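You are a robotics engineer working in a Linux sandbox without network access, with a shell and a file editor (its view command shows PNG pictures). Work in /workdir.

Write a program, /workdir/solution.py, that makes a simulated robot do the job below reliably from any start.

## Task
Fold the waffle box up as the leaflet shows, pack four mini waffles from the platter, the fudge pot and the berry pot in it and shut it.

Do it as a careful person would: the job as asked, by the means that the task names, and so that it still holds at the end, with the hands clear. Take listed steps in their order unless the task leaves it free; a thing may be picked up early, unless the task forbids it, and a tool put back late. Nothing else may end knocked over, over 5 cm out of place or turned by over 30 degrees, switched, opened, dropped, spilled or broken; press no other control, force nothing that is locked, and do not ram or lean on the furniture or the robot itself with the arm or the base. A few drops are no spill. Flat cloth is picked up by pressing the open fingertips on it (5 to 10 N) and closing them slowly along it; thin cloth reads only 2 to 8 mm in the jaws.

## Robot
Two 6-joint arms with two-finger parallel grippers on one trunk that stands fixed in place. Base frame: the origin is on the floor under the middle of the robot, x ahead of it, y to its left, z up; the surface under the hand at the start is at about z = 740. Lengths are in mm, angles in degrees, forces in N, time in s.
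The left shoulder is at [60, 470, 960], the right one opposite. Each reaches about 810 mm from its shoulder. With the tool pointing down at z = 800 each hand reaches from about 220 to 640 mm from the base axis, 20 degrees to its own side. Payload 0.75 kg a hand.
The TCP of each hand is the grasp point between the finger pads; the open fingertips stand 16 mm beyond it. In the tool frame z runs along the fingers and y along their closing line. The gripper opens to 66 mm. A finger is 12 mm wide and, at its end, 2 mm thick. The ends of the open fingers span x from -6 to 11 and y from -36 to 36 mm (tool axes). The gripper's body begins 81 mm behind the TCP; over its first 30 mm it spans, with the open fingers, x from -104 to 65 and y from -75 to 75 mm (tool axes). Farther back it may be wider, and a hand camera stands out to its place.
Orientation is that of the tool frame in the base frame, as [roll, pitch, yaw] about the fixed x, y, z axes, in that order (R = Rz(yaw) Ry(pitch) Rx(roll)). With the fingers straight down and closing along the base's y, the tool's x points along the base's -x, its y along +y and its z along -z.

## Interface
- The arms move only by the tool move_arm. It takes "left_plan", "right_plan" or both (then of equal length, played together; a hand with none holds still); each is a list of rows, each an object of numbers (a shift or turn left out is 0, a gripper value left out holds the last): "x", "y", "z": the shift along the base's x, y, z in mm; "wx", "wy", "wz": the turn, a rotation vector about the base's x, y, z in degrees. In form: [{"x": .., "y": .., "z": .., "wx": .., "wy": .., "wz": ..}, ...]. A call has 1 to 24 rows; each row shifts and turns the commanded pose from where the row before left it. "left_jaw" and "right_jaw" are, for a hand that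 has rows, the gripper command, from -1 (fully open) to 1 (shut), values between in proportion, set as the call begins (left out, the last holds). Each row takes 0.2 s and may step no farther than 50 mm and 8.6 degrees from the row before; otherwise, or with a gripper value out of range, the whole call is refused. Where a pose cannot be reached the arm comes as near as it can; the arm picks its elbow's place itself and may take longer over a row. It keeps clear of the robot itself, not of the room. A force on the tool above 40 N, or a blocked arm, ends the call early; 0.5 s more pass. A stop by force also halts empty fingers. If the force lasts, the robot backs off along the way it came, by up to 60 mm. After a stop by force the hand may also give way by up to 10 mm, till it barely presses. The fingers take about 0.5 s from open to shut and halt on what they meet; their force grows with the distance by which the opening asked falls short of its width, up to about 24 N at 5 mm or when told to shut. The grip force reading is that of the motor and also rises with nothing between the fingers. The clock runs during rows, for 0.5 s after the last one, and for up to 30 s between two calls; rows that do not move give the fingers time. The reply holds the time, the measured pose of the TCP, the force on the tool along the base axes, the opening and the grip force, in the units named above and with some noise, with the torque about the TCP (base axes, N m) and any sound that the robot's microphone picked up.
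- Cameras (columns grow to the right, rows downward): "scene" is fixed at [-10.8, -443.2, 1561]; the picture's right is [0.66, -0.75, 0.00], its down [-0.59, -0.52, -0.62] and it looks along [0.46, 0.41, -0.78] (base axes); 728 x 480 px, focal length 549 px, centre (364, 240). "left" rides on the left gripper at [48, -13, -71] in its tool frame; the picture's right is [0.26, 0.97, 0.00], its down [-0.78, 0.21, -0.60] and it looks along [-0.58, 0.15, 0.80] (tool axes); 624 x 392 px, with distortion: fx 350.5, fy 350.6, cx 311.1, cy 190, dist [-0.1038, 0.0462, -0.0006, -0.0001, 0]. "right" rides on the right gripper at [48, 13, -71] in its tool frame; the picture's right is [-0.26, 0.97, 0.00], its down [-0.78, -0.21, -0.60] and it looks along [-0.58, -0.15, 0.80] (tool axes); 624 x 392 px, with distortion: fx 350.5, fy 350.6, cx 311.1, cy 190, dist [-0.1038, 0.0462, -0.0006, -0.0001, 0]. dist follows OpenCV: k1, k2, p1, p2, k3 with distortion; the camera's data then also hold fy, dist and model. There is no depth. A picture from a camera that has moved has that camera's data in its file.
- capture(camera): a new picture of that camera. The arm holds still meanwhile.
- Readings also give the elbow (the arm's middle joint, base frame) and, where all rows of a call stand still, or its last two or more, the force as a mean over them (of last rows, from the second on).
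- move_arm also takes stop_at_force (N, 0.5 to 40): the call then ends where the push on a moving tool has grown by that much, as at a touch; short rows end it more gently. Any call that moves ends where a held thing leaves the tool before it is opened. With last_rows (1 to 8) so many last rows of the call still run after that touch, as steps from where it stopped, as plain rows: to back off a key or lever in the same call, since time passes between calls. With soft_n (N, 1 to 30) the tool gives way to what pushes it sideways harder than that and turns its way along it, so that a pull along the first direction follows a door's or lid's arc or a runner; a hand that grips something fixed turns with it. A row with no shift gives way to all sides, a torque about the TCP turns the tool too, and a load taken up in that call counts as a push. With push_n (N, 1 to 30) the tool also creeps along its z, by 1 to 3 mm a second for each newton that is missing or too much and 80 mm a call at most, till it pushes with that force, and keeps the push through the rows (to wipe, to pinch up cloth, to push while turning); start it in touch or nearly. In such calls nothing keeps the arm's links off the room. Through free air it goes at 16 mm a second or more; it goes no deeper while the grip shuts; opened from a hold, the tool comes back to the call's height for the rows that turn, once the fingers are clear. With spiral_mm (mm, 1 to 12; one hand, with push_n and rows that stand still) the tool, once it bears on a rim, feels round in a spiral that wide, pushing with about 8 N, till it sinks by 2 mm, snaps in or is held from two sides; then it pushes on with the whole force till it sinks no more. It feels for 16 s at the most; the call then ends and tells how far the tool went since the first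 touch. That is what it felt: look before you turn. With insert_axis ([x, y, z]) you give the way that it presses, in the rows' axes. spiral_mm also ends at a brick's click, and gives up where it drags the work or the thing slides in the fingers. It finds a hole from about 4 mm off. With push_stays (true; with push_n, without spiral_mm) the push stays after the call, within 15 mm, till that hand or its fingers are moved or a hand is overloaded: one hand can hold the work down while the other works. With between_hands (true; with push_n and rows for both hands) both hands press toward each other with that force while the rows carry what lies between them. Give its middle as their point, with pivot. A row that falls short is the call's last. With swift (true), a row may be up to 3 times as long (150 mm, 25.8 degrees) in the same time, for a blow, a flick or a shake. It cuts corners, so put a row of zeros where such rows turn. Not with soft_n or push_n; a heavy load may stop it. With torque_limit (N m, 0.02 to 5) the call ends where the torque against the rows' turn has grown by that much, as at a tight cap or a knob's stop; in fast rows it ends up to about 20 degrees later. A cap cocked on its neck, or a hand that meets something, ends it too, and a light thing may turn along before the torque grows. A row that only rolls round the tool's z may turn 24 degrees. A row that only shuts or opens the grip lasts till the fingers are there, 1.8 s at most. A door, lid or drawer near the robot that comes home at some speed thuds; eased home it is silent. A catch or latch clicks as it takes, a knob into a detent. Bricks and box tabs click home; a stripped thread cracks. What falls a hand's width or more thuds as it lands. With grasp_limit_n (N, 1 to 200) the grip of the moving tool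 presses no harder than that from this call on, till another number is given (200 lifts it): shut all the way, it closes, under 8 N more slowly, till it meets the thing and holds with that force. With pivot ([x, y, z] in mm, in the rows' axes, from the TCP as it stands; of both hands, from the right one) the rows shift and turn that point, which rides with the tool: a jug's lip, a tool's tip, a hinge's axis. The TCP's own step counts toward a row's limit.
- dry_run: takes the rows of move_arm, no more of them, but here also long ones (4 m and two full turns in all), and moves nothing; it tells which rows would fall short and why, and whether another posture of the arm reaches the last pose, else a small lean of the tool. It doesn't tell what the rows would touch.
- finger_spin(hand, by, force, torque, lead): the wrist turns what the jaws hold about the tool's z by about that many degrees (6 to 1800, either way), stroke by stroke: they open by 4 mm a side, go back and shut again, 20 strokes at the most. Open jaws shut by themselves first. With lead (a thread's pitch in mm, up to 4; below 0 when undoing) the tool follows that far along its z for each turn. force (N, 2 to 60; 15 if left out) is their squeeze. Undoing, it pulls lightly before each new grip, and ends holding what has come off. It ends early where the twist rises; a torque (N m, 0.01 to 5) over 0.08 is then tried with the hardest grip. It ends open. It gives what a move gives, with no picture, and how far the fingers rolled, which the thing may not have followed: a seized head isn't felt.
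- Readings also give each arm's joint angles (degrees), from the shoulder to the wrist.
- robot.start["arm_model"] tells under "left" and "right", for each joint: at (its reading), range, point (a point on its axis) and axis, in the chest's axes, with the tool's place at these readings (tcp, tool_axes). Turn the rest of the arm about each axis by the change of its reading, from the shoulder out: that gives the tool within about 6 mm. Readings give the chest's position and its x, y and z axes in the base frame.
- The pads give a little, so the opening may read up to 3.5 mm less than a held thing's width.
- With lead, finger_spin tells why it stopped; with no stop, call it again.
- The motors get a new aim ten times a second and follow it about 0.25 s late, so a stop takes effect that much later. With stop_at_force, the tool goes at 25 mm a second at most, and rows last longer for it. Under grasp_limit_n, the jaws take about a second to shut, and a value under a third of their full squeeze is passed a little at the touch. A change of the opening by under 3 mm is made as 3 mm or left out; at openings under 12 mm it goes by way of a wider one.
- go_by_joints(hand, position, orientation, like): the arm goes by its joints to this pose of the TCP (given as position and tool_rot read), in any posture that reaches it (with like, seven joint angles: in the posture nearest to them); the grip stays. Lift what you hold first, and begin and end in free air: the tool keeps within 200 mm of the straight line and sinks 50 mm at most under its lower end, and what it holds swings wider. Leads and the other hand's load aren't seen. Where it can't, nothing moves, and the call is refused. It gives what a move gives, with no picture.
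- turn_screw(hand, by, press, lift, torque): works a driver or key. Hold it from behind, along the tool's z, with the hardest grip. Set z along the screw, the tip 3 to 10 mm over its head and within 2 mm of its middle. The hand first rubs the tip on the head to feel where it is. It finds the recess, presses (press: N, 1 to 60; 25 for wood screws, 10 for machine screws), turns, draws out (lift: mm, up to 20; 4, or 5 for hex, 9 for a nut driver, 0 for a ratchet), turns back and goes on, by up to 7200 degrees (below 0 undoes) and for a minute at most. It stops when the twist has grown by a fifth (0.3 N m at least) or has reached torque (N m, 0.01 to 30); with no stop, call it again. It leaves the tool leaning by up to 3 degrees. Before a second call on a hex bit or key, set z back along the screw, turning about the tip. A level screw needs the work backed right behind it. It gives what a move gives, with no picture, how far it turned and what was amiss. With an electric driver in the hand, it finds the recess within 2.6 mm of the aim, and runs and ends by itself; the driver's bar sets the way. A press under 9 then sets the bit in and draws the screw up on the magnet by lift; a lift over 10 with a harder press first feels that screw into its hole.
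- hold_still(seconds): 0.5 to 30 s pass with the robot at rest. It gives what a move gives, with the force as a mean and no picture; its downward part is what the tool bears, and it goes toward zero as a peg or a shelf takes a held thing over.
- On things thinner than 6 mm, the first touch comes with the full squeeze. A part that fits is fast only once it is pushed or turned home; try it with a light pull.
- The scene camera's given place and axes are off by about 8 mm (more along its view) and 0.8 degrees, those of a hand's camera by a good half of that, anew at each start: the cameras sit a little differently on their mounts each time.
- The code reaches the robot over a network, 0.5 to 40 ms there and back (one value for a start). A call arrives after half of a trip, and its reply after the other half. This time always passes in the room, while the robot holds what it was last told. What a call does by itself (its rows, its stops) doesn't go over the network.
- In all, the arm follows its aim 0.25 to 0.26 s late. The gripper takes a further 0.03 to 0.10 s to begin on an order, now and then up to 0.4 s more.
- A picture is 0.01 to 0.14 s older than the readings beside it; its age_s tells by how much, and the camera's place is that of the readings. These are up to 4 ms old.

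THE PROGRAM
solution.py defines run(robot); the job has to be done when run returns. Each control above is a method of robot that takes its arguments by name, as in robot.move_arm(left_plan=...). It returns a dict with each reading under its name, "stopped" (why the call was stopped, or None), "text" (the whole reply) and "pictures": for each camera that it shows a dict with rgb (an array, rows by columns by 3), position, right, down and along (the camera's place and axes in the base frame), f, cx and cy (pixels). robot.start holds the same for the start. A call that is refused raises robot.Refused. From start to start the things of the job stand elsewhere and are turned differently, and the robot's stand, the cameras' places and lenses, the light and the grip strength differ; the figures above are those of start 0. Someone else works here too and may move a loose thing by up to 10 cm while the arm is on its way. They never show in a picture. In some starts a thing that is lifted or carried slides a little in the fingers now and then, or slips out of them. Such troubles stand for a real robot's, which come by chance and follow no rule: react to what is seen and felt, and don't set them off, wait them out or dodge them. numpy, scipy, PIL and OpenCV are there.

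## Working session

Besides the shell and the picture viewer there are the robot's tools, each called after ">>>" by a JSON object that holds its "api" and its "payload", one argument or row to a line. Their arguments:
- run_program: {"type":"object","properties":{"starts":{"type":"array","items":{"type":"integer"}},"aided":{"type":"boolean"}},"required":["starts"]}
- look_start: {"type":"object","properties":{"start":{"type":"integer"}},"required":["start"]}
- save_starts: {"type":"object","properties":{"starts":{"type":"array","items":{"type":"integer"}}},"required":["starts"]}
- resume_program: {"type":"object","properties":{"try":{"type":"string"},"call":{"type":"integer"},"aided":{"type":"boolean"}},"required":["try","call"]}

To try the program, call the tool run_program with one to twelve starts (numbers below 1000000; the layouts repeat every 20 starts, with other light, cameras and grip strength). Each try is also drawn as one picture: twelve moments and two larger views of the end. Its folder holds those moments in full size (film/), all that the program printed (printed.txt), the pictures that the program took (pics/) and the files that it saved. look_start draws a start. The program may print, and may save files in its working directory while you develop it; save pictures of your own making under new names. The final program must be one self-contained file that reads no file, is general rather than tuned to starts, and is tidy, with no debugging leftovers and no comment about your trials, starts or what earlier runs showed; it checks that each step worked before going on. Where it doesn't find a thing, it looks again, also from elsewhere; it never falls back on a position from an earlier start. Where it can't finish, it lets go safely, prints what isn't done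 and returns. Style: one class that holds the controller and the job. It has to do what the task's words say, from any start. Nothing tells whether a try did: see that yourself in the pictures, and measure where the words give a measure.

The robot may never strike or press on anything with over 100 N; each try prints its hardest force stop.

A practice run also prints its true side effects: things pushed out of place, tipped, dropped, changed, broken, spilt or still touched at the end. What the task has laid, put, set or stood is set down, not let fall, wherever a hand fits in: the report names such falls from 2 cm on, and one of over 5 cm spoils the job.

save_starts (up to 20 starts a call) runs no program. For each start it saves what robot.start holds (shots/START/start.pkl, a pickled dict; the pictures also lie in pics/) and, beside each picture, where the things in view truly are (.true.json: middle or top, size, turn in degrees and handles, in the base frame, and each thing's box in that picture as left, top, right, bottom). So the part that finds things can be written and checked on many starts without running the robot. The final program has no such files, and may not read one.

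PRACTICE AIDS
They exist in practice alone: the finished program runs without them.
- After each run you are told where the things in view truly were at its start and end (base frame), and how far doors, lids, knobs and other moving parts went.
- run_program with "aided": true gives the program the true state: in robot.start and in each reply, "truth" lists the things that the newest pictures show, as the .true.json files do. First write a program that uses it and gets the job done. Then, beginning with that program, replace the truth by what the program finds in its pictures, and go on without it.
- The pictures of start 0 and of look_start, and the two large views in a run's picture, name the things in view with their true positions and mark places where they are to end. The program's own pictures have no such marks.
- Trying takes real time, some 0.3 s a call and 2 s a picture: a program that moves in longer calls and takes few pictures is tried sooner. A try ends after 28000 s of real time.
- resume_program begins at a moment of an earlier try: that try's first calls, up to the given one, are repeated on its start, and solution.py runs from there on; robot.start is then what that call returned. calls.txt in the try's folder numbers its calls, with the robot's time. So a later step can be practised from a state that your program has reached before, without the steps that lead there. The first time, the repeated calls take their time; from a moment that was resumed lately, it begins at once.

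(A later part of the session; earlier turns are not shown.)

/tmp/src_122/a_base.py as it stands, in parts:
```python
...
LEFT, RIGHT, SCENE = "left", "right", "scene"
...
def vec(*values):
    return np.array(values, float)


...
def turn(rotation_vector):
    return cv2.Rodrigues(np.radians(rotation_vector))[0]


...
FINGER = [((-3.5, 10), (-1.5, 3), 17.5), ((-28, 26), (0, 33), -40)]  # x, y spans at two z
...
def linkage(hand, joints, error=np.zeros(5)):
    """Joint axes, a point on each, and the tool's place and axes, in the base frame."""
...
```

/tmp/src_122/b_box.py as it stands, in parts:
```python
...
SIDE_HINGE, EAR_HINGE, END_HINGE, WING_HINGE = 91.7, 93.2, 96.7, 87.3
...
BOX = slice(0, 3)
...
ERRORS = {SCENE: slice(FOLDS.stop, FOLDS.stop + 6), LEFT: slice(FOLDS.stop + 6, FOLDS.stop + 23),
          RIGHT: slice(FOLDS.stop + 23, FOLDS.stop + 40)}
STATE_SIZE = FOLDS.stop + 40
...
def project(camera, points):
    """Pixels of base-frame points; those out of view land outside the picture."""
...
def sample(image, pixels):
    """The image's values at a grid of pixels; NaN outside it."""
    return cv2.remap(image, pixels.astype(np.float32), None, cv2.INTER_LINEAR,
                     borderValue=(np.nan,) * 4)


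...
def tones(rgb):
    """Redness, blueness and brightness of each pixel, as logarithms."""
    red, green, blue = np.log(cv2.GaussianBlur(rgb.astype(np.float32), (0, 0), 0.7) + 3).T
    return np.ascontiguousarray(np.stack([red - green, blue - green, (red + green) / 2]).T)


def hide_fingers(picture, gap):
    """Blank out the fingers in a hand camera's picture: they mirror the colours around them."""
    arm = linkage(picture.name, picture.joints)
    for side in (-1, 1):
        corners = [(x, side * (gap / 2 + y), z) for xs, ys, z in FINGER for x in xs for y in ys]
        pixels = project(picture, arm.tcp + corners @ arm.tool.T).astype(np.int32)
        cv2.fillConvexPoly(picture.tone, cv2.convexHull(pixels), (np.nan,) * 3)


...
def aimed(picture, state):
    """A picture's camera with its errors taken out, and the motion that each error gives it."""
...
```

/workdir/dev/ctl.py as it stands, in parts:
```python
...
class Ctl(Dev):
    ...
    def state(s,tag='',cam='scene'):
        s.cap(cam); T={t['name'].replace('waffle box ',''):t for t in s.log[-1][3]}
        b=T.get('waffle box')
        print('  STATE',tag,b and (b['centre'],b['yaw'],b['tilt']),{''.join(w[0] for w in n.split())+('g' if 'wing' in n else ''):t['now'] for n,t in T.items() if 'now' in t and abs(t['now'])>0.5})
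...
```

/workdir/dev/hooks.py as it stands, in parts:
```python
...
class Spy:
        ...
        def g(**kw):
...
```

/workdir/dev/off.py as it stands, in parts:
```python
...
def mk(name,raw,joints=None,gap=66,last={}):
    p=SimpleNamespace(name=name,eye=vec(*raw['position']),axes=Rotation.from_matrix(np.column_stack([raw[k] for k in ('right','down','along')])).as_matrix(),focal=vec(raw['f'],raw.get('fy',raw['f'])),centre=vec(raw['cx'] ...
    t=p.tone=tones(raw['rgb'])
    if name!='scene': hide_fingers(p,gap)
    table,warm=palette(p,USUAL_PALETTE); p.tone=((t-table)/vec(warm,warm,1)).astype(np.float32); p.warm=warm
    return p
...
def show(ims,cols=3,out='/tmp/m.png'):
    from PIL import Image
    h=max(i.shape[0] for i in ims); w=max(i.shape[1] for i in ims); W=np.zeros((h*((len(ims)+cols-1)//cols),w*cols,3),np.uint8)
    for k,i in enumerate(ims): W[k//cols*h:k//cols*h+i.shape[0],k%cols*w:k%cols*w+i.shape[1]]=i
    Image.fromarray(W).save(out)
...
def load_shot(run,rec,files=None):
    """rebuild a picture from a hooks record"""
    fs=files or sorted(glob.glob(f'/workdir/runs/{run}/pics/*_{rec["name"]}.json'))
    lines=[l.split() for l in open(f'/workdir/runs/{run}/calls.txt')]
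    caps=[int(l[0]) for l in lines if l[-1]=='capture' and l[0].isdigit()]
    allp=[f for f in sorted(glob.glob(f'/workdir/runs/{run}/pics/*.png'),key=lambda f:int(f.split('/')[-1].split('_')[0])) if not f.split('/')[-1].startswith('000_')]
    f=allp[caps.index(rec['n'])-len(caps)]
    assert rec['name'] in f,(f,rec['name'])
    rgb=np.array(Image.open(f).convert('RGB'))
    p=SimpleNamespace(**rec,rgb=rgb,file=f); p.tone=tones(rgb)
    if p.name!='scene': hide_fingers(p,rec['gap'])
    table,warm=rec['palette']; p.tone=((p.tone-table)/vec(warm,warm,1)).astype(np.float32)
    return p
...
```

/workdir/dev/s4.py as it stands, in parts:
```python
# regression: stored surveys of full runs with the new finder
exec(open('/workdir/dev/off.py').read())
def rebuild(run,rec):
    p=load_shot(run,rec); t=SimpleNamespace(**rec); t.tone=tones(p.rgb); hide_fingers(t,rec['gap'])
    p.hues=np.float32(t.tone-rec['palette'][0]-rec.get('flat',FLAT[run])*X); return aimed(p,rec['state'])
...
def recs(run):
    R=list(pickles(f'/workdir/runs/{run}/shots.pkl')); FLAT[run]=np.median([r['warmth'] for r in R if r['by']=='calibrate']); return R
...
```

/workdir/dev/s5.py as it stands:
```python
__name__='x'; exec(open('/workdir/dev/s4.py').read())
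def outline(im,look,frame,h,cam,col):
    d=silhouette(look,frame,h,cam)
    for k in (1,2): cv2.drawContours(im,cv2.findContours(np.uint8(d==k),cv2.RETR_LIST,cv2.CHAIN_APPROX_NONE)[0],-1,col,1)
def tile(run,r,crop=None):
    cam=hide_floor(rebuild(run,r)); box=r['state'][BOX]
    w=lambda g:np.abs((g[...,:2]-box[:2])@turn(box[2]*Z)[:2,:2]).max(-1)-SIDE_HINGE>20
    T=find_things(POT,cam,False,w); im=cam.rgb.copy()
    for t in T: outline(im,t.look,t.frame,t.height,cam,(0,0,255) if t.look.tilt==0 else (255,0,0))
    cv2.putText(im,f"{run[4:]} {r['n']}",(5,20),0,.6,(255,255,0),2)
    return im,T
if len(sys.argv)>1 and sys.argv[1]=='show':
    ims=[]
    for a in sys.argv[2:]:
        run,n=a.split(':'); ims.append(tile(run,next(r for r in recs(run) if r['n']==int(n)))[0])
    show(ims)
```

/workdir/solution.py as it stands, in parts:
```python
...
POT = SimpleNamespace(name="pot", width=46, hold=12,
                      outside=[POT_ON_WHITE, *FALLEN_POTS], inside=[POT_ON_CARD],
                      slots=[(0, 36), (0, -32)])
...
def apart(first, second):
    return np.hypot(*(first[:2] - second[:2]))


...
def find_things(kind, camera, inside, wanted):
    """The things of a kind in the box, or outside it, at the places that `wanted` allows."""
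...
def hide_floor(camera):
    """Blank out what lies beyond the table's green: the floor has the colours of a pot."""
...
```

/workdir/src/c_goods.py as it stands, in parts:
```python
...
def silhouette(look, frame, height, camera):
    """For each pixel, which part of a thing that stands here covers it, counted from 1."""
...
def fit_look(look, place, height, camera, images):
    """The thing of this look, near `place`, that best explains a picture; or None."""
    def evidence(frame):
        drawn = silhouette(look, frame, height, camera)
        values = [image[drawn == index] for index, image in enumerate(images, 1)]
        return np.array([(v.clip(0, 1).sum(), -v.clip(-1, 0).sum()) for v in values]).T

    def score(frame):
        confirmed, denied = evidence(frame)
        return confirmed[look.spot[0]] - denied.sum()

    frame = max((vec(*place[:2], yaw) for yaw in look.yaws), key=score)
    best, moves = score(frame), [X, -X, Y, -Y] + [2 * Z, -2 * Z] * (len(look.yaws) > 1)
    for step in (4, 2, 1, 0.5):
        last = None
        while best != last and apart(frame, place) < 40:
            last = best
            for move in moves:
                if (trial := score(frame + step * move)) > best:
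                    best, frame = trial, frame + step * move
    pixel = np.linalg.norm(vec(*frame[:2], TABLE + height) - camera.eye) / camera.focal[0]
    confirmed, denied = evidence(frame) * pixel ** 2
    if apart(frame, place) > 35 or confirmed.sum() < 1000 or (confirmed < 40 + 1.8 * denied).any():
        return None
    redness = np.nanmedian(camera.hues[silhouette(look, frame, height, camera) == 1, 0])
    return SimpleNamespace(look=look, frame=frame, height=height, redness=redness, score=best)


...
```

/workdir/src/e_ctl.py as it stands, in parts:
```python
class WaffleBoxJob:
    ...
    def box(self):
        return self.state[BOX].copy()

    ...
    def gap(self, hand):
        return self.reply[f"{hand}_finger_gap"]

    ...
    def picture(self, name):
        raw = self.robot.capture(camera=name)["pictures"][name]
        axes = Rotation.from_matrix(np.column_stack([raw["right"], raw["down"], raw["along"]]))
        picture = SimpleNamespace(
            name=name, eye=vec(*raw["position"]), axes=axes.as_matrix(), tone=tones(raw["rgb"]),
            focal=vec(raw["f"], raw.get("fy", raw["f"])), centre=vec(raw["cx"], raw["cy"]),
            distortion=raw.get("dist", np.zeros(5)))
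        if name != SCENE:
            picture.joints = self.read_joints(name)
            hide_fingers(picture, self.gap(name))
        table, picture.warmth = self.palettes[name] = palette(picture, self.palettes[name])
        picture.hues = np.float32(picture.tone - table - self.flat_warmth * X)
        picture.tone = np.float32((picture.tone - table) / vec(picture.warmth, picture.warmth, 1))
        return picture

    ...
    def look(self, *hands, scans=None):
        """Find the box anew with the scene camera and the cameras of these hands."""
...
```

View /tmp/m.png

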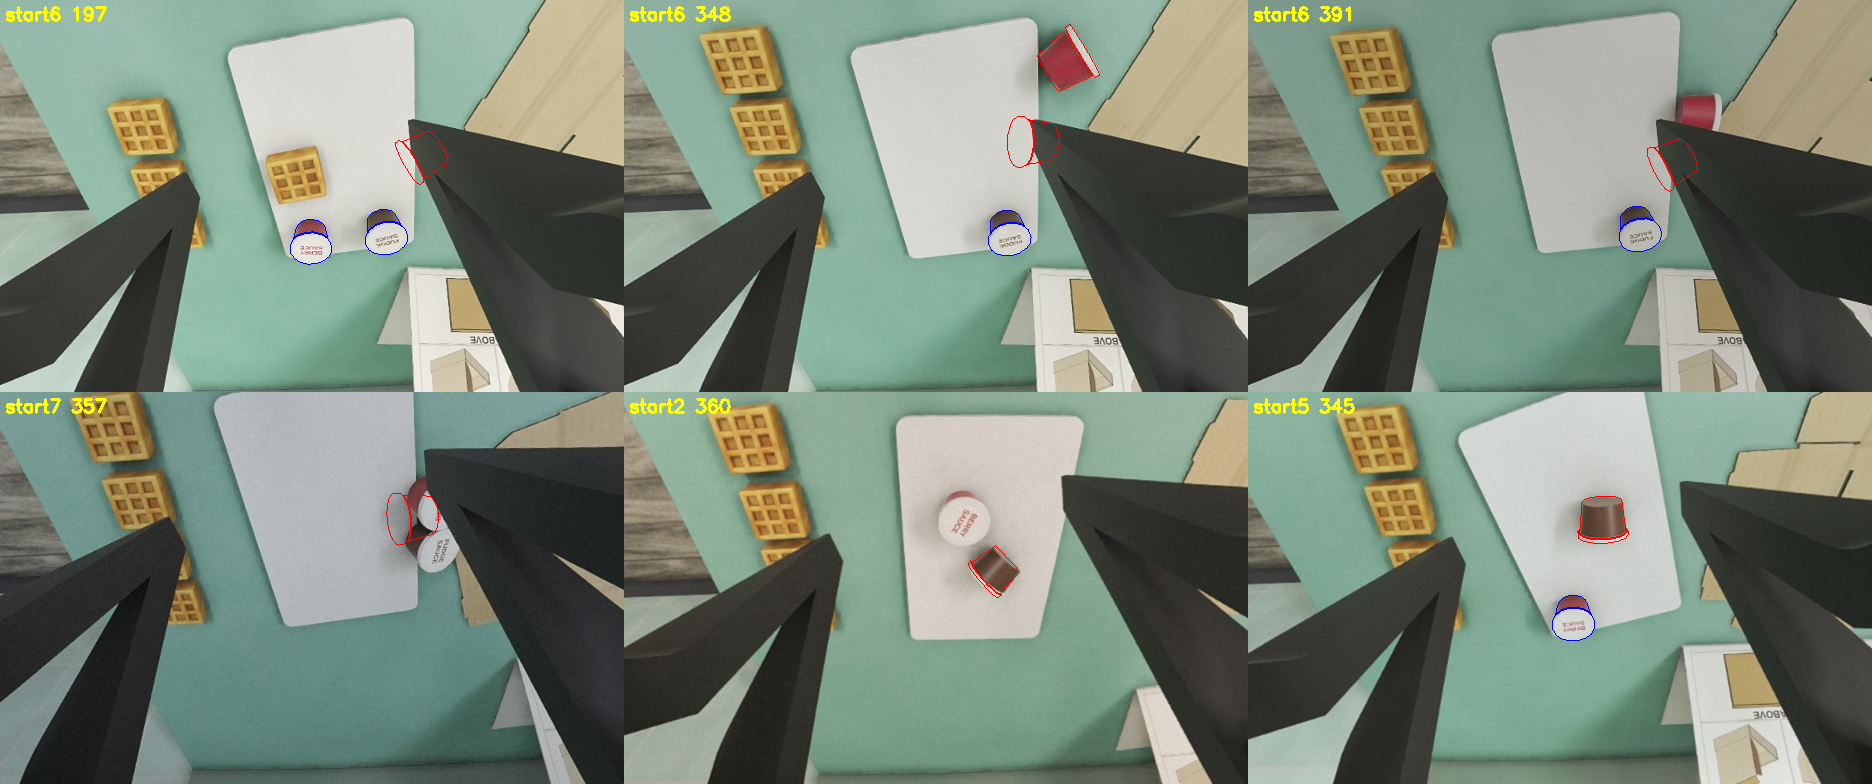

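```bash
cd /workdir && grep -E "^ +#(36[6-9]|37[0-6]) " runs/123_start5/trace.txt | cut -c1-170; echo; grep -E "^ +#(35[0-9]|36[0-9]|37[0-9]) " runs/123_start6/trace.txt | cut -c1-170; echo; grep -E "^ +#(38[0-9]|39[0-9]|40[0-9]|41[01]) " runs/123_start2/trace.txt | cut -c1-170; python3 dev/s5.py show 123_start6:351 123_start6:372 123_start5:348 123_start5:368 123_start5:387 123_start2:383 2>&1 | tail -1; python3 - <<'E'
__name__='x'; exec(open('/workdir/dev/s4.py').read())
for run in ('123_start6','123_start5','123_start2'): print(run,[(r['n'],r['by']) for r in recs(run) if r['n']>344])
E
```

```text
    #367 felt 0.0 F 1.8 1.1 1.9 2.8 1.7 2.9 2.1 2.1 0.7 2.1 2.0 3.1 1.3 1.6 1.3 1.4 1.1 1.5
    #367 felt r -35.3,-292.6,14.4 -33.0,-358.6,14.5 g 66.0 0 F -2,-1,2 lag -2,-0,5
    #368 sight [0.5 0. ]
    #369 pick_up:1584 r -33.4,-306.7,14.0 -32.0,-345.3,13.9 g 38.6 2 F -0,-1,0 lag -3,0,6
    #370 pick_up:1587 r -34.0,-307.5,85.8 -32.5,-346.1,85.8 g 38.6 2 F -0,-0,-3 lag -1,1,7
    #370 pick p(-43 -325|1)T79 az 2 h 8.0 38.6
    #371 help_pot_up:1627 r -59.9,-392.8,88.0 -86.8,-420.6,88.0 g 38.6 2 F 4,3,-2 lag -2,1,5
    #372 lower_load:1593 r -59.5,-392.1,54.1 -86.2,-419.9,54.1 g 38.6 3 F 1,0,0 lag -2,1,4
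  #373 STOP stopped in row 3 (right hand): the held thing left the tool; the commanded pose 
    #375 felt None F -0.4
    #375 felt r -70.1,-404.5,51.7 g 6.4 0 F -1,-0,-0 lag -0,0,-0
    #376 <lambda>:1758 r -72.7,-406.5,51.6 g 0.0 4 F 0,0,-0 lag 0,0,0

    #350 pick_up:1573 r -33.8,-281.5,78.1 24.0,-312.5,78.2 g 65.5 0 F -0,1,1 lag 3,-5,1
    #351 sight [2.5 3. ]
    #352 pick_up:1578 r -17.1,-251.2,50.3 40.4,-282.8,50.6 g 65.5 0 F 0,-1,2 lag 4,-0,4
    #374 felt 0.0 F 1.7 1.4 1.7 1.3 1.9 1.8 1.5 2.8 3.2 2.9 2.0 1.4 2.2 2.2 1.1 2.9 1.0 0.9 1.8 2.1 2.9 8.4
    #374 felt r -13.6,-250.8,10.0 43.9,-282.1,9.9 g 65.5 0 F -1,-2,8 lag 2,-4,2
    #375 sight [ 1.  -0.5]
    #376 pick_up:1584 r 5.3,-259.2,9.9 32.6,-274.1,10.1 g 31.1 3 F 1,-2,8 lag -2,-4,2
  #377 STOP stopped in row 5 (right hand): the held thing left the tool; the commanded pose 
    #379 pick_up:1587 r 14.1,-264.7,66.6 g 0.0 26 F -2,-1,-0 lag -0,-0,-0

    #382 felt 0.0 F 1.8 1.5 1.6 2.3 1.8 1.1 1.4 1.6 0.5 2.1 1.6 1.5 1.9 1.8 2.4 2.0 1.4 2.0
    #382 felt r 62.3,-352.9,19.4 116.7,-390.1,19.1 g 65.9 0 F 1,1,2 lag -1,0,0
    #383 sight [-2.  1.]
    #384 pick_up:1584 r 74.0,-362.2,17.4 101.6,-381.0,17.2 g 33.3 3 F -1,-1,1 lag 1,0,2
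    #385 pick_up:1587 r 73.5,-362.9,88.2 101.0,-381.7,87.9 g 33.3 4 F -0,0,-3 lag 2,1,4
    #385 pick p(33 -382|47)T79 az 40 h 8.0 33.3
    #386 help_pot_up:1627 r -11.4,-425.6,93.2 15.5,-445.2,93.0 g 33.3 3 F 4,3,-2 lag -2,1,-1
    #387 lower_load:1593 r -11.2,-424.5,60.5 15.5,-444.3,60.2 g 33.3 3 F 0,0,1 lag -2,-0,-2
    #408 felt 1.9 F 1.2 1.8 1.6 1.7 0.8 0.8 2.0 1.6 0.6 1.3 1.2 2.2 2.0 1.6 1.0 1.6 2.1 2.5 0.5 2.2 4.0
    #408 felt r -12.9,-424.8,18.5 12.7,-443.7,18.2 g 31.8 2 F 1,-0,4 lag -2,-0,0
    #409 leave_load:1598 r -26.9,-416.0,17.6 26.1,-455.1,17.3 g 65.9 0 F 1,-1,1 lag -1,1,1
    #410 leave_load:1599 r -25.4,-416.5,101.5 27.7,-455.4,101.1 g 65.9 0 F -0,-1,-3 lag -1,1,1
    #411 seek:1493 r -70.0,-418.0,228.3 -46.7,-479.6,227.8 g 65.9 0 F 1,-0,-2 lag 1,3,2
StopIteration
123_start6 [(346, 'closer'), (348, 'seek'), (351, 'pick_up'), (375, 'pick_up'), (391, 'seek'), (394, 'pick_up'), (414, 'pick_up')]
123_start5 [(345, 'seek'), (348, 'pick_up'), (368, 'pick_up'), (387, 'seek'), (390, 'pick_up'), (410, 'pick_up')]
123_start2 [(346, 'gallery'), (348, 'gallery'), (350, 'gallery'), (352, 'gallery'), (354, 'gallery'), (356, 'gallery'), (358, 'gallery'), (360, 'seek'), (363, 'pick_up'), (383, 'pick_up'), (412, 'seek'), (415, 'pick_up'), (435, 'pick_up'), (464, 'seek'), (467, 'pick_up'), (487, 'pick_up')]
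```

```bash
cd /workdir && grep -n "def aimed" -A22 src/b_box.py; cat > dev/s6.py <<'E'
__name__='x'; exec(open('/workdir/dev/s4.py').read())
# how far do the fingers stick out of their mask, with nominal and calibrated mount
for run in [f'123_start{i}' for i in (0,1,2,3,5,6,7,9)]+[f'119_start{i}' for i in (113,114,124,125,126,127,128,129)]:
    r=next(r for r in recs(run) if r['by']=='seek'); cam=rebuild(run,r)
    t=tones(cam.rgb); dark=np.uint8((t[...,2]<4.25)); dark[:60]=0; dark[:,:0]=0
    dark=cv2.morphologyEx(dark,cv2.MORPH_OPEN,np.ones((7,7)))
    out=[]
    for mode in (0,1):
        if mode==0: m=np.isnan(cam.hues[...,0])
        else:
            m=np.zeros(dark.shape,np.uint8); e=r['state'][ERRORS[RIGHT]]; arm=linkage(RIGHT,r['joints']+e[5:11],e)
            for side in (-1,1):
                corners=[(x,side*(33+y),z) for xs,ys,z in FINGER for x in xs for y in ys]
                cv2.fillConvexPoly(m,cv2.convexHull(project(cam,arm.tcp+corners@arm.tool.T).astype(np.int32)),1)
            m=m>0
        D=cv2.distanceTransform(np.uint8(~m),cv2.DIST_L2,3)
        n,L=cv2.connectedComponents(dark); keep=np.isin(L,[L[300,560],L[330,60],L[340,100]])&(L>0); keep[300:]=0; keep[:,:120]=0; keep[:,560:]=0
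        out.append('%.0f'%D[keep].max())
    print(run,*out)
E
python3 dev/s6.py
```

```text
207:def aimed(picture, state):
208-    """A picture's camera with its errors taken out, and the motion that each error gives it."""
209-    error = state[ERRORS[picture.name]]
210-    if picture.name == SCENE:
211-        carrier, twists, eye, axes = np.eye(3), [], picture.eye, picture.axes
212-    else:
213-        read = linkage(picture.name, picture.joints)
214-        arm = linkage(picture.name, picture.joints + error[5:11], error)
215-        carrier, twists = arm.tool, [np.r_[0 * axis, axis] for axis in (X, Y, Z)]
216-        twists += [twist(axis, arm.points[0]) for axis in (X, Y)]
217-        twists += map(twist, arm.axes, arm.points)
218-        eye = arm.tcp + carrier @ read.tool.T @ (picture.eye - read.tcp)
219-        axes = read.tool.T @ picture.axes
220-    eye = eye + carrier @ error[-6:-3]
221-    twists += [np.r_[0 * axis, axis] for axis in carrier.T]
222-    twists += [twist(axis, eye) for axis in carrier.T]
223-    return SimpleNamespace(**{**vars(picture), "eye": eye, "twists": np.array(twists),
224-                              "axes": carrier @ turn(error[-3:]) @ axes})
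225-
226-
227-def fit_outline(pictures, start, expected, spread, reaches, ignored=()):
228-    """Fit the state to the card's outline; entries with no spread stay as they are."""
229-    state, free = start.copy(), spread > 0
123_start0 0 0
123_start1 0 0
123_start2 0 0
123_start3 0 0
123_start5 0 0
123_start6 0 0
123_start7 22 0
123_start9 1 0
119_start113 20 22
119_start114 4 0
119_start124 5 0
119_start125 15 28
119_start126 13 0
119_start127 3 0
119_start128 4 0
119_start129 0 0
```

```bash
cd /workdir && cat > dev/s6.py <<'E'
__name__='x'; exec(open('/workdir/dev/s4.py').read())
ims=[]
for run in [f'123_start{i}' for i in (6,7,9)]+[f'119_start{i}' for i in (113,125,126)]:
    r=next(r for r in recs(run) if r['by']=='seek'); cam=rebuild(run,r); im=cv2.convertScaleAbs(cam.rgb,alpha=1.3)
    for mode in (0,1):
        if mode==0: m=np.uint8(np.isnan(cam.hues[...,0]))
        else:
            m=np.zeros(im.shape[:2],np.uint8); e=r['state'][ERRORS[RIGHT]]; arm=linkage(RIGHT,r['joints']+e[5:11],e)
            for side in (-1,1):
                corners=[(x,side*(33+y),z) for xs,ys,z in FINGER for x in xs for y in ys]
                cv2.fillConvexPoly(m,cv2.convexHull(project(cam,arm.tcp+corners@arm.tool.T).astype(np.int32)),1)
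        cv2.drawContours(im,cv2.findContours(m,cv2.RETR_LIST,cv2.CHAIN_APPROX_NONE)[0],-1,[(255,0,0),(0,0,255)][mode],1)
    ims.append(im); print(run,r['state'][ERRORS[RIGHT]][-6:])
show(ims)
E
python3 dev/s6.py
```

```text
123_start6 [ 5.95  4.86 -0.82 -0.59  0.47 -0.  ]
123_start7 [-9.79  0.77  3.61  0.04 -0.28 -0.16]
123_start9 [-3.87 -1.64  4.03  0.04 -0.37 -0.  ]
119_start113 [-0.24  0.52  0.37 -0.02  0.33 -0.04]
119_start125 [ 0.59  1.56  3.26 -0.45  0.26 -0.06]
119_start126 [-0.58  3.6  -7.73  0.12 -0.33  0.01]
```

View /tmp/m.png

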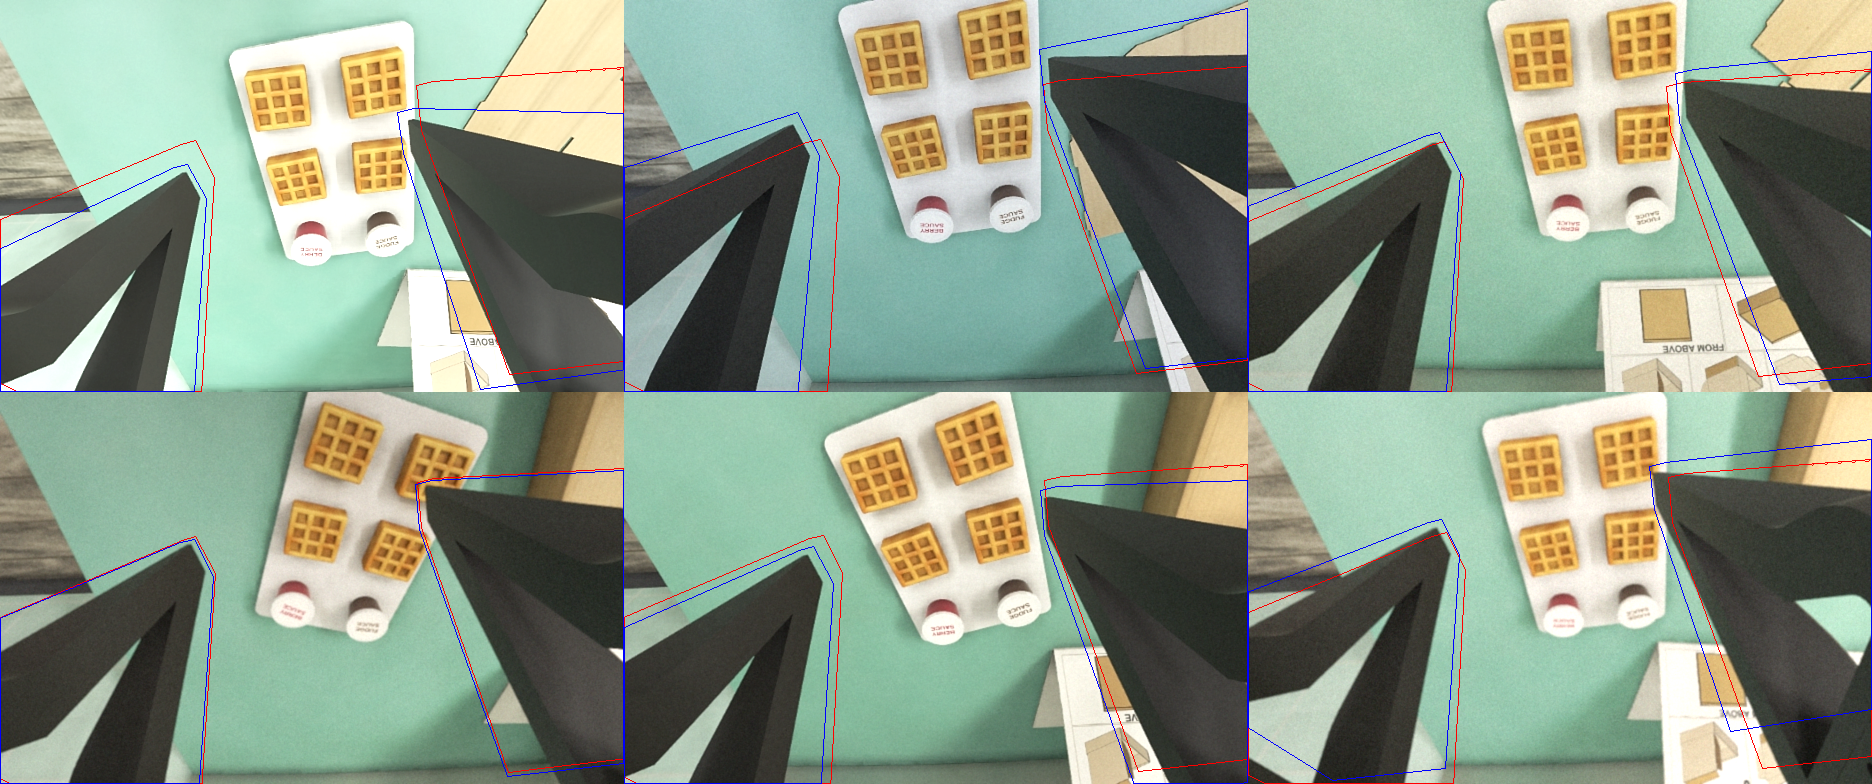

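```bash
cd /workdir && python3 - <<'E'
def sub(path,pairs):
    s=open(path).read()
    for a,b in pairs:
        assert s.count(a)==1,(path,a,s.count(a))
        s=s.replace(a,b)
    open(path,'w').write(s)
sub('src/b_box.py',[('''def hide_fingers(picture, gap):
    """Blank out the fingers in a hand camera's picture: they mirror the colours around them."""
    arm = linkage(picture.name, picture.joints)
''','''def hide_fingers(picture, gap, state):
    """Blank out the fingers in a hand camera's picture: they mirror the colours around them."""
    camera, error = aimed(picture, state), state[ERRORS[picture.name]]
    arm = linkage(picture.name, picture.joints + error[5:11], error)
'''),("project(picture, arm.tcp + corners","project(camera, arm.tcp + corners")])
sub('src/e_ctl.py',[("hide_fingers(picture, self.gap(name))","hide_fingers(picture, self.gap(name), self.state)")])
sub('dev/off.py',[("hide_fingers(p,gap)","hide_fingers(p,gap,np.zeros(STATE_SIZE))"),("hide_fingers(p,rec['gap'])","hide_fingers(p,rec['gap'],rec.get('state',np.zeros(STATE_SIZE)))")])
sub('dev/s4.py',[("hide_fingers(t,rec['gap'])","hide_fingers(t,rec['gap'],rec['state'])")])
E
cat > dev/s7.py <<'E'
__name__='x'; exec(open('/workdir/dev/s4.py').read())
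from collections import Counter
C=Counter()
for run in sorted(sum((glob.glob(f'/workdir/runs/{a}') for a in sys.argv[1:]),[])):
    run=run.split('/')[-1]
    for r in recs(run):
        if r['by'] not in('seek','gallery','closer'): continue
        cam=hide_floor(rebuild(run,r)); box=r['state'][BOX]
        w=lambda g:np.abs((g[...,:2]-box[:2])@turn(box[2]*Z)[:2,:2]).max(-1)-SIDE_HINGE>20
        T=find_things(POT,cam,False,w); tr=[t for t in r['truth'] if 'pot' in t['name'] and w(vec(*t['centre']))]
        cls=lambda a:0 if a<45 else 79 if a<135 else 180
        used=set()
        for t in T:
            m=min(tr,key=lambda q:apart(vec(*q['centre']),t.frame),default=None)
            if m is None or apart(vec(*m['centre']),t.frame)>30: C['false']+=1; print('FALSE',f"{run}:{r['n']}",r['by'],t.frame,t.look.tilt,'%d'%t.score); continue
            used.add(m['name']); C[cls(m['tilt']),t.look.tilt]+=1
            if cls(m['tilt'])!=t.look.tilt: print('WRONG',f"{run}:{r['n']}",r['by'],m['tilt'],t.look.tilt,t.frame,m['centre'],'%d'%t.score)
            elif t.look.tilt==79 and '-v' in sys.argv: print('  ',f"{run}:{r['n']}",r['by'],t.frame,m['centre'],'%d'%t.score)
        for m in tr:
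            if m['name'] not in used:
                u=project(cam,vec(*m['centre'])+vec(*[(a,b,0) for a in(-20,20) for b in (-20,20)]))[None]
                if np.isfinite(sample(cam.hues,u)).all(): C['miss',cls(m['tilt'])]+=1; print('MISS',f"{run}:{r['n']}",r['by'],m['name'],m['tilt'],m['centre'])
print(C)
E
time python3 dev/s7.py '123_start*' -v | cut -c1-130
```

```text
MISS 123_start1:285 gallery fudge pot 0 [457.0, -209.0, 756.0]
MISS 123_start1:293 gallery fudge pot 0 [457.0, -209.0, 756.0]
MISS 123_start1:331 gallery fudge pot 0 [457.0, -209.0, 756.0]
MISS 123_start1:339 gallery fudge pot 0 [457.0, -209.0, 756.0]
MISS 123_start1:343 gallery berry pot 0 [426.0, -278.0, 764.0]
MISS 123_start2:298 gallery berry pot 0 [416.0, -311.0, 764.0]
MISS 123_start2:312 gallery berry pot 0 [416.0, -311.0, 764.0]
MISS 123_start2:314 seek berry pot 0 [416.0, -311.0, 764.0]
   123_start2:344 gallery [ 469.5 -280.   -52. ] [475.0, -278.0, 769.0] 756
MISS 123_start2:344 gallery berry pot 0 [416.0, -311.0, 764.0]
   123_start2:346 gallery [ 470. -279.  317.] [475.0, -278.0, 769.0] 882
   123_start2:350 gallery [ 470.  -278.5  -50. ] [475.0, -278.0, 769.0] 859
   123_start2:352 gallery [ 470.  -280.5  313. ] [475.0, -278.0, 769.0] 789
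   123_start2:354 gallery [ 460.5 -286.5  216. ] [475.0, -278.0, 769.0] 954
   123_start2:356 gallery [ 468.  -279.5  -44. ] [475.0, -278.0, 769.0] 2301
   123_start2:358 gallery [ 469.5 -279.5  -38. ] [475.0, -278.0, 769.0] 1024
MISS 123_start2:358 gallery berry pot 0 [416.0, -311.0, 764.0]
   123_start2:360 seek [ 469.  -279.5  -50. ] [475.0, -278.0, 769.0] 787
MISS 123_start2:360 seek berry pot 0 [416.0, -311.0, 764.0]
   123_start2:412 seek [ 375.5 -324.5  308. ] [380.0, -323.0, 769.0] 1052
   123_start2:464 seek [ 377.  -241.5  -48. ] [383.0, -242.0, 769.0] 825
MISS 123_start3:367 gallery fudge pot 0 [391.0, -318.0, 764.0]
MISS 123_start3:373 gallery fudge pot 0 [391.0, -318.0, 764.0]
MISS 123_start3:381 gallery fudge pot 0 [391.0, -318.0, 764.0]
MISS 123_start3:383 seek fudge pot 0 [391.0, -318.0, 764.0]
MISS 123_start3:413 gallery fudge pot 0 [391.0, -318.0, 764.0]
MISS 123_start3:415 gallery berry pot 0 [443.0, -333.0, 764.0]
MISS 123_start3:419 gallery fudge pot 0 [391.0, -318.0, 764.0]
MISS 123_start3:427 gallery fudge pot 0 [391.0, -318.0, 764.0]
MISS 123_start3:429 seek fudge pot 0 [391.0, -318.0, 764.0]
FALSE 123_start5:285 gallery [ 728. -139.   26.] 79 836
FALSE 123_start5:285 gallery [ 661. -185.  116.] 79 578
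   123_start5:323 gallery [ 412.  -299.5    2. ] [416.0, -298.0, 769.0] 905
   123_start5:325 gallery [ 413.  -298.5    4. ] [416.0, -298.0, 769.0] 621
   123_start5:329 gallery [ 411.5 -299.     1. ] [416.0, -298.0, 769.0] 838
FALSE 123_start5:331 gallery [ 723. -145.   23.] 79 850
FALSE 123_start5:331 gallery [ 657.5 -188.   120. ] 79 538
   123_start5:333 gallery [ 412. -299.    3.] [416.0, -298.0, 769.0] 1077
   123_start5:337 gallery [ 412. -299.   -2.] [416.0, -298.0, 769.0] 1007
   123_start5:339 closer [ 413. -299.    7.] [416.0, -298.0, 769.0] 1978
   123_start5:341 closer [ 412. -299.    2.] [416.0, -298.0, 769.0] 1809
FALSE 123_start5:341 closer [ 643. -181.  142.] 79 157
   123_start5:343 closer [ 415.  -300.5   -5. ] [416.0, -298.0, 769.0] 2723
   123_start5:345 seek [ 412.  -299.5    2. ] [416.0, -298.0, 769.0] 975
FALSE 123_start6:288 gallery [ 729.5 -177.   114. ] 79 436
   123_start6:326 gallery [ 345.5 -215.5  130. ] [351.0, -211.0, 761.0] 1764
   123_start6:328 gallery [ 344.5 -212.5  129. ] [351.0, -211.0, 761.0] 1307
   123_start6:330 gallery [ 345. -219.  131.] [351.0, -211.0, 761.0] 2162
FALSE 123_start6:334 gallery [ 730. -177.  112.] 79 444
   123_start6:340 gallery [ 347.5 -218.   131. ] [351.0, -211.0, 761.0] 1437
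FALSE 123_start6:342 closer [ 373. -243.    0.] 0 593
MISS 123_start6:342 closer berry pot 80 [351.0, -211.0, 761.0]
   123_start6:344 closer [ 342.5 -213.   127. ] [351.0, -211.0, 761.0] 2081
   123_start6:346 closer [ 346.5 -218.   131. ] [351.0, -211.0, 761.0] 3456
   123_start6:348 seek [ 345.5 -216.   129. ] [351.0, -211.0, 761.0] 1768
MISS 123_start7:293 gallery fudge pot 26 [451.0, -215.0, 762.0]
MISS 123_start7:299 closer fudge pot 26 [451.0, -215.0, 762.0]
WRONG 123_start7:303 closer 26 79 [ 457.5 -197.   268. ] [451.0, -215.0, 762.0] -138
MISS 123_start7:337 gallery fudge pot 21 [453.0, -212.0, 761.0]
FALSE 123_start7:343 gallery [638.  219.5 224. ] 79 9
MISS 123_start7:345 gallery fudge pot 21 [453.0, -212.0, 761.0]
MISS 123_start7:351 closer fudge pot 21 [453.0, -212.0, 761.0]
MISS 123_start7:351 closer berry pot 18 [407.0, -216.0, 761.0]
MISS 123_start7:353 closer fudge pot 21 [453.0, -212.0, 761.0]
WRONG 123_start7:355 closer 21 79 [ 462. -197.  257.] [453.0, -212.0, 761.0] 59
MISS 123_start7:374 seek fudge pot 21 [453.0, -212.0, 761.0]
MISS 123_start9:338 gallery fudge pot 0 [469.0, -233.0, 764.0]
Counter({(0, 0): 302, ('miss', 0): 29, (79, 79): 26, 'false': 9, (0, 79): 2, ('miss', 79): 1})
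real	7m2.106s
user	6m59.843s
sys	0m1.214s
```

```bash
cd /workdir && python3 dev/s5.py show 123_start5:285 123_start5:341 123_start6:288 123_start6:342 123_start2:354 123_start7:343
```

```text
(no output)
```

View /tmp/m.png

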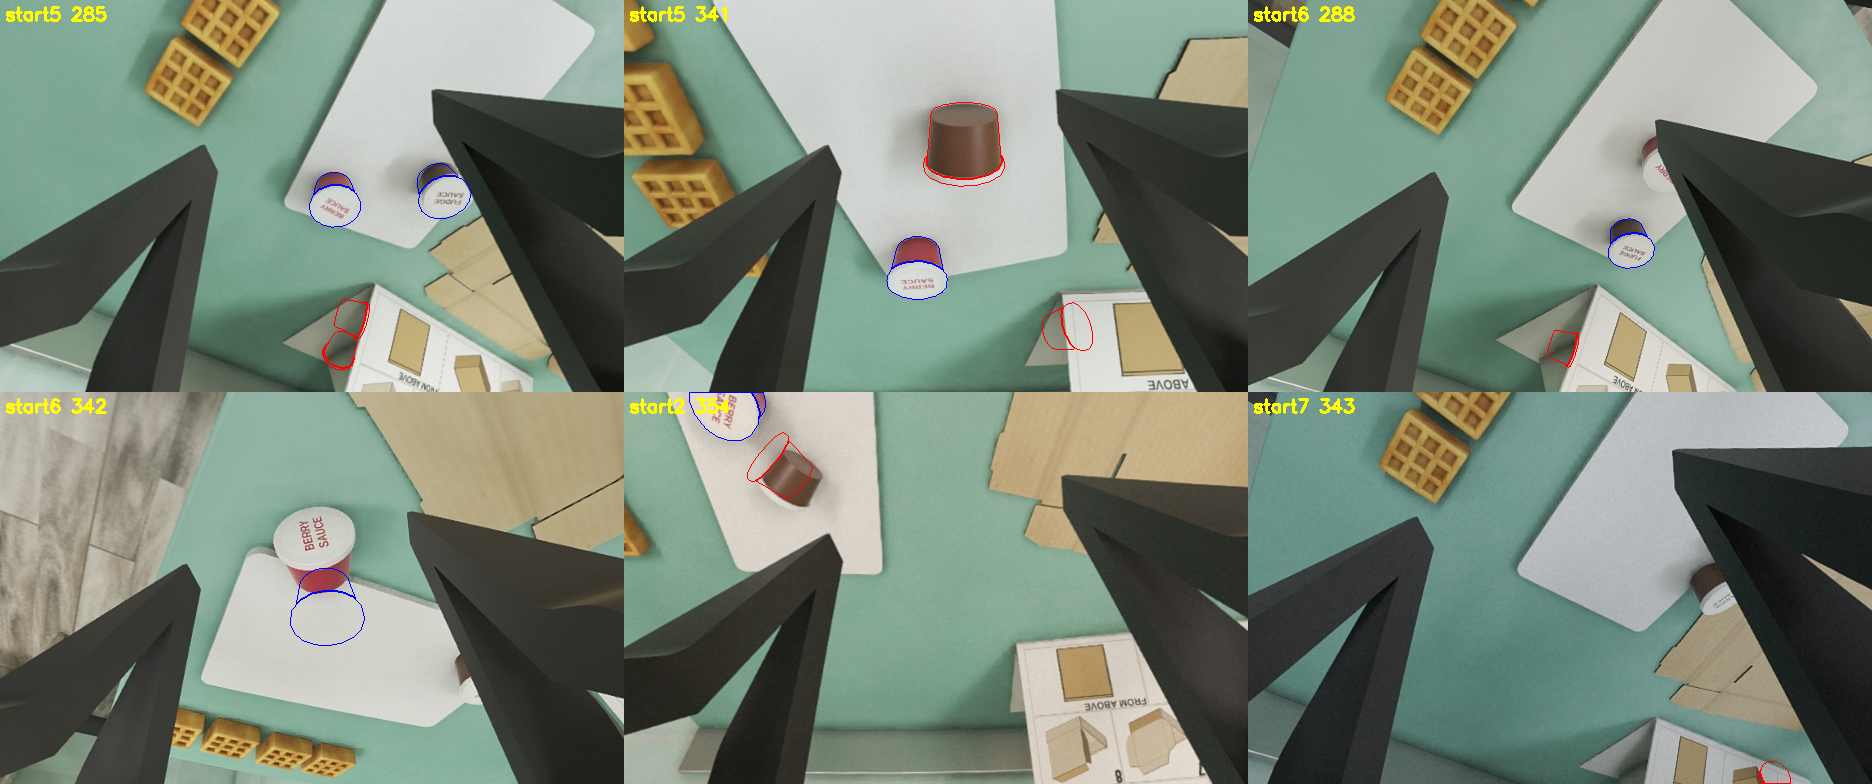

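```bash
cd /workdir && python3 - <<'E'
def sub(path,pairs):
    s=open(path).read()
    for a,b in pairs:
        assert s.count(a)==1,(path,a,s.count(a))
        s=s.replace(a,b)
    open(path,'w').write(s)
sub('src/c_goods.py',[('''    frame = max((vec(*place[:2], yaw) for yaw in look.yaws), key=score)
''','''    shifts = (-14, 0, 14) if look.tilt else (0,)
    frame = max((vec(place[0] + x, place[1] + y, yaw)
                 for x in shifts for y in shifts for yaw in look.yaws), key=score)
''')])
E
cat > dev/s8.py <<'E'
__name__='x'; exec(open('/workdir/dev/s4.py').read())
for a in sys.argv[1:]:
    run,ns=a.split(':'); R=recs(run)
    for n in ns.split(','):
        r=next(r for r in R if r['n']==int(n)) if n!='s' else next(r for r in R if r['by']=='seek')
        cam=hide_floor(rebuild(run,r)); box=r['state'][BOX]
        w=lambda g:np.abs((g[...,:2]-box[:2])@turn(box[2]*Z)[:2,:2]).max(-1)-SIDE_HINGE>20
        t0=time.time()
        for t in find_things(POT,cam,False,w):
            m=min((q for q in r['truth'] if 'pot' in q['name']),key=lambda q:apart(vec(*q['centre']),t.frame),default=None)
            h=np.nanmedian(cam.hues[silhouette(t.look,t.frame,8,cam)==1],0)
            print(run[4:],n,m['name'][0]+str(m['tilt']) if m and apart(vec(*m['centre']),t.frame)<30 else 'FALSE',t.look.tilt,t.frame,'%d'%t.score,h,'r-b %.2f'%(h[0]-h[1]),'%.0fs'%(time.time()-t0))
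E
python3 dev/s8.py 123_start5:285,341,323 123_start6:288,342,326 123_start2:354,344,356 123_start7:343,303,s 119_start113:s 119_start114:s 119_start126:s 119_start127:s 119_start128:s 119_start129:s 123_start9:s 123_start0:s 123_start1:s 123_start3:s
```

```text
start5 285 FALSE 79 [ 728. -140.   24.] 833 [-0.21 -0.04 -0.48] r-b -0.16 7s
start5 285 FALSE 79 [ 661. -184.  118.] 578 [-0.19 -0.03 -0.29] r-b -0.16 7s
start5 285 f0 0 [ 464. -260.    0.] 372 [-0.03 -0.04 -0.71] r-b 0.01 7s
start5 285 b0 0 [ 535.5 -328.5    0. ] 421 [ 0.29  0.09 -0.31] r-b 0.20 7s
start5 341 b0 0 [ 534. -329.    0.] 1058 [ 0.56  0.14 -0.36] r-b 0.43 3s
start5 341 f80 79 [ 412. -299.    2.] 1809 [ 0.13 -0.09 -0.42] r-b 0.22 3s
start5 341 FALSE 79 [ 636. -179.  150.] 151 [-0.17 -0.02 -0.09] r-b -0.15 3s
start5 323 b0 0 [ 534.5 -329.     0. ] 370 [ 0.39  0.11 -0.3 ] r-b 0.28 2s
start5 323 f80 79 [ 412.  -299.5    2. ] 905 [ 0.09 -0.08 -0.4 ] r-b 0.17 2s
start6 288 f0 0 [ 534.5 -251.     0. ] 439 [-0.05 -0.04 -0.73] r-b -0.01 2s
start6 288 FALSE 79 [ 729.5 -177.   114. ] 436 [-0.25 -0.05 -0.5 ] r-b -0.20 2s
start6 342 FALSE 0 [ 373. -243.    0.] 593 [ 0.64  0.17 -0.39] r-b 0.47 0s
start6 326 b80 79 [ 345.5 -215.5  130. ] 1764 [ 0.82  0.23 -0.51] r-b 0.59 2s
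start6 326 f0 0 [ 534. -251.    0.] 338 [-0.02 -0.03 -0.59] r-b 0.01 2s
start2 354 f80 79 [ 460.5 -286.5  216. ] 954 [ 0.01 -0.04 -0.35] r-b 0.05 1s
start2 354 b0 0 [ 410.  -311.5    0. ] 171 [ 0.11  0.07 -0.13] r-b 0.03 1s
start2 344 f80 79 [ 469.  -279.5  -50. ] 759 [ 0.03 -0.06 -0.48] r-b 0.09 1s
start2 356 f80 79 [ 468. -279.  -42.] 2303 [ 0.01 -0.02 -0.41] r-b 0.04 1s
start7 343 FALSE 79 [639. 227. 230.] 9 [-0.06 -0.08 -0.34] r-b 0.01 4s
start7 303 f26 79 [ 446.5 -194.5  299. ] -134 [-0.12 -0.13  0.22] r-b 0.01 5s
start7 s b0 0 [ 532. -337.    0.] 367 [ 0.34  0.12 -0.32] r-b 0.22 1s
start7 s f0 0 [ 520.  -254.5    0. ] 329 [-0.04  0.01 -0.56] r-b -0.06 1s
start113 s f0 0 [ 533. -280.    0.] 207 [-0.08  0.   -0.56] r-b -0.08 1s
start113 s b0 0 [ 507.  -358.5    0. ] 267 [ 0.22  0.09 -0.31] r-b 0.13 1s
start114 s b0 0 [ 605. -313.    0.] 334 [ 0.41  0.1  -0.49] r-b 0.31 1s
start114 s f0 0 [ 587. -232.    0.] 310 [-0.04 -0.04 -0.74] r-b 0.00 1s
start126 s b0 0 [ 543. -335.    0.] 285 [ 0.24  0.09 -0.3 ] r-b 0.15 1s
start126 s f0 0 [ 533.  -252.5    0. ] 221 [-0.08 -0.   -0.53] r-b -0.08 1s
start127 s b0 0 [ 528.  -338.5    0. ] 347 [ 0.29  0.09 -0.32] r-b 0.19 1s
start127 s f0 0 [ 516.  -255.5    0. ] 304 [-0.04 -0.   -0.52] r-b -0.04 1s
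start128 s b0 0 [ 554.  -320.5    0. ] 292 [ 0.32  0.11 -0.43] r-b 0.21 1s
start128 s f0 0 [ 554.5 -236.     0. ] 260 [-0.08 -0.01 -0.7 ] r-b -0.07 1s
start129 s b0 0 [ 521.5 -332.5    0. ] 350 [ 0.26  0.09 -0.27] r-b 0.16 1s
start129 s f0 0 [ 513.  -249.5    0. ] 289 [-0.05  0.   -0.49] r-b -0.06 1s
start9 s b0 0 [ 521. -333.    0.] 301 [ 0.26  0.1  -0.31] r-b 0.17 1s
start9 s f0 0 [ 513.  -249.5    0. ] 231 [-0.09 -0.01 -0.57] r-b -0.08 1s
start0 s b0 0 [ 584. -316.    0.] 336 [ 0.33  0.1  -0.42] r-b 0.23 2s
start0 s f0 0 [ 565.5 -234.5    0. ] 299 [-0.05 -0.03 -0.7 ] r-b -0.02 2s
start1 s b0 0 [ 574.5 -326.     0. ] 288 [ 0.26  0.11 -0.37] r-b 0.15 2s
start1 s f0 0 [ 553. -244.    0.] 197 [-0.11  0.   -0.63] r-b -0.12 2s
start3 s f0 0 [ 568.  -244.5    0. ] 350 [-0.02 -0.03 -0.69] r-b 0.02 2s
start3 s b0 0 [ 556. -327.    0.] 364 [ 0.37  0.1  -0.39] r-b 0.28 2s
```

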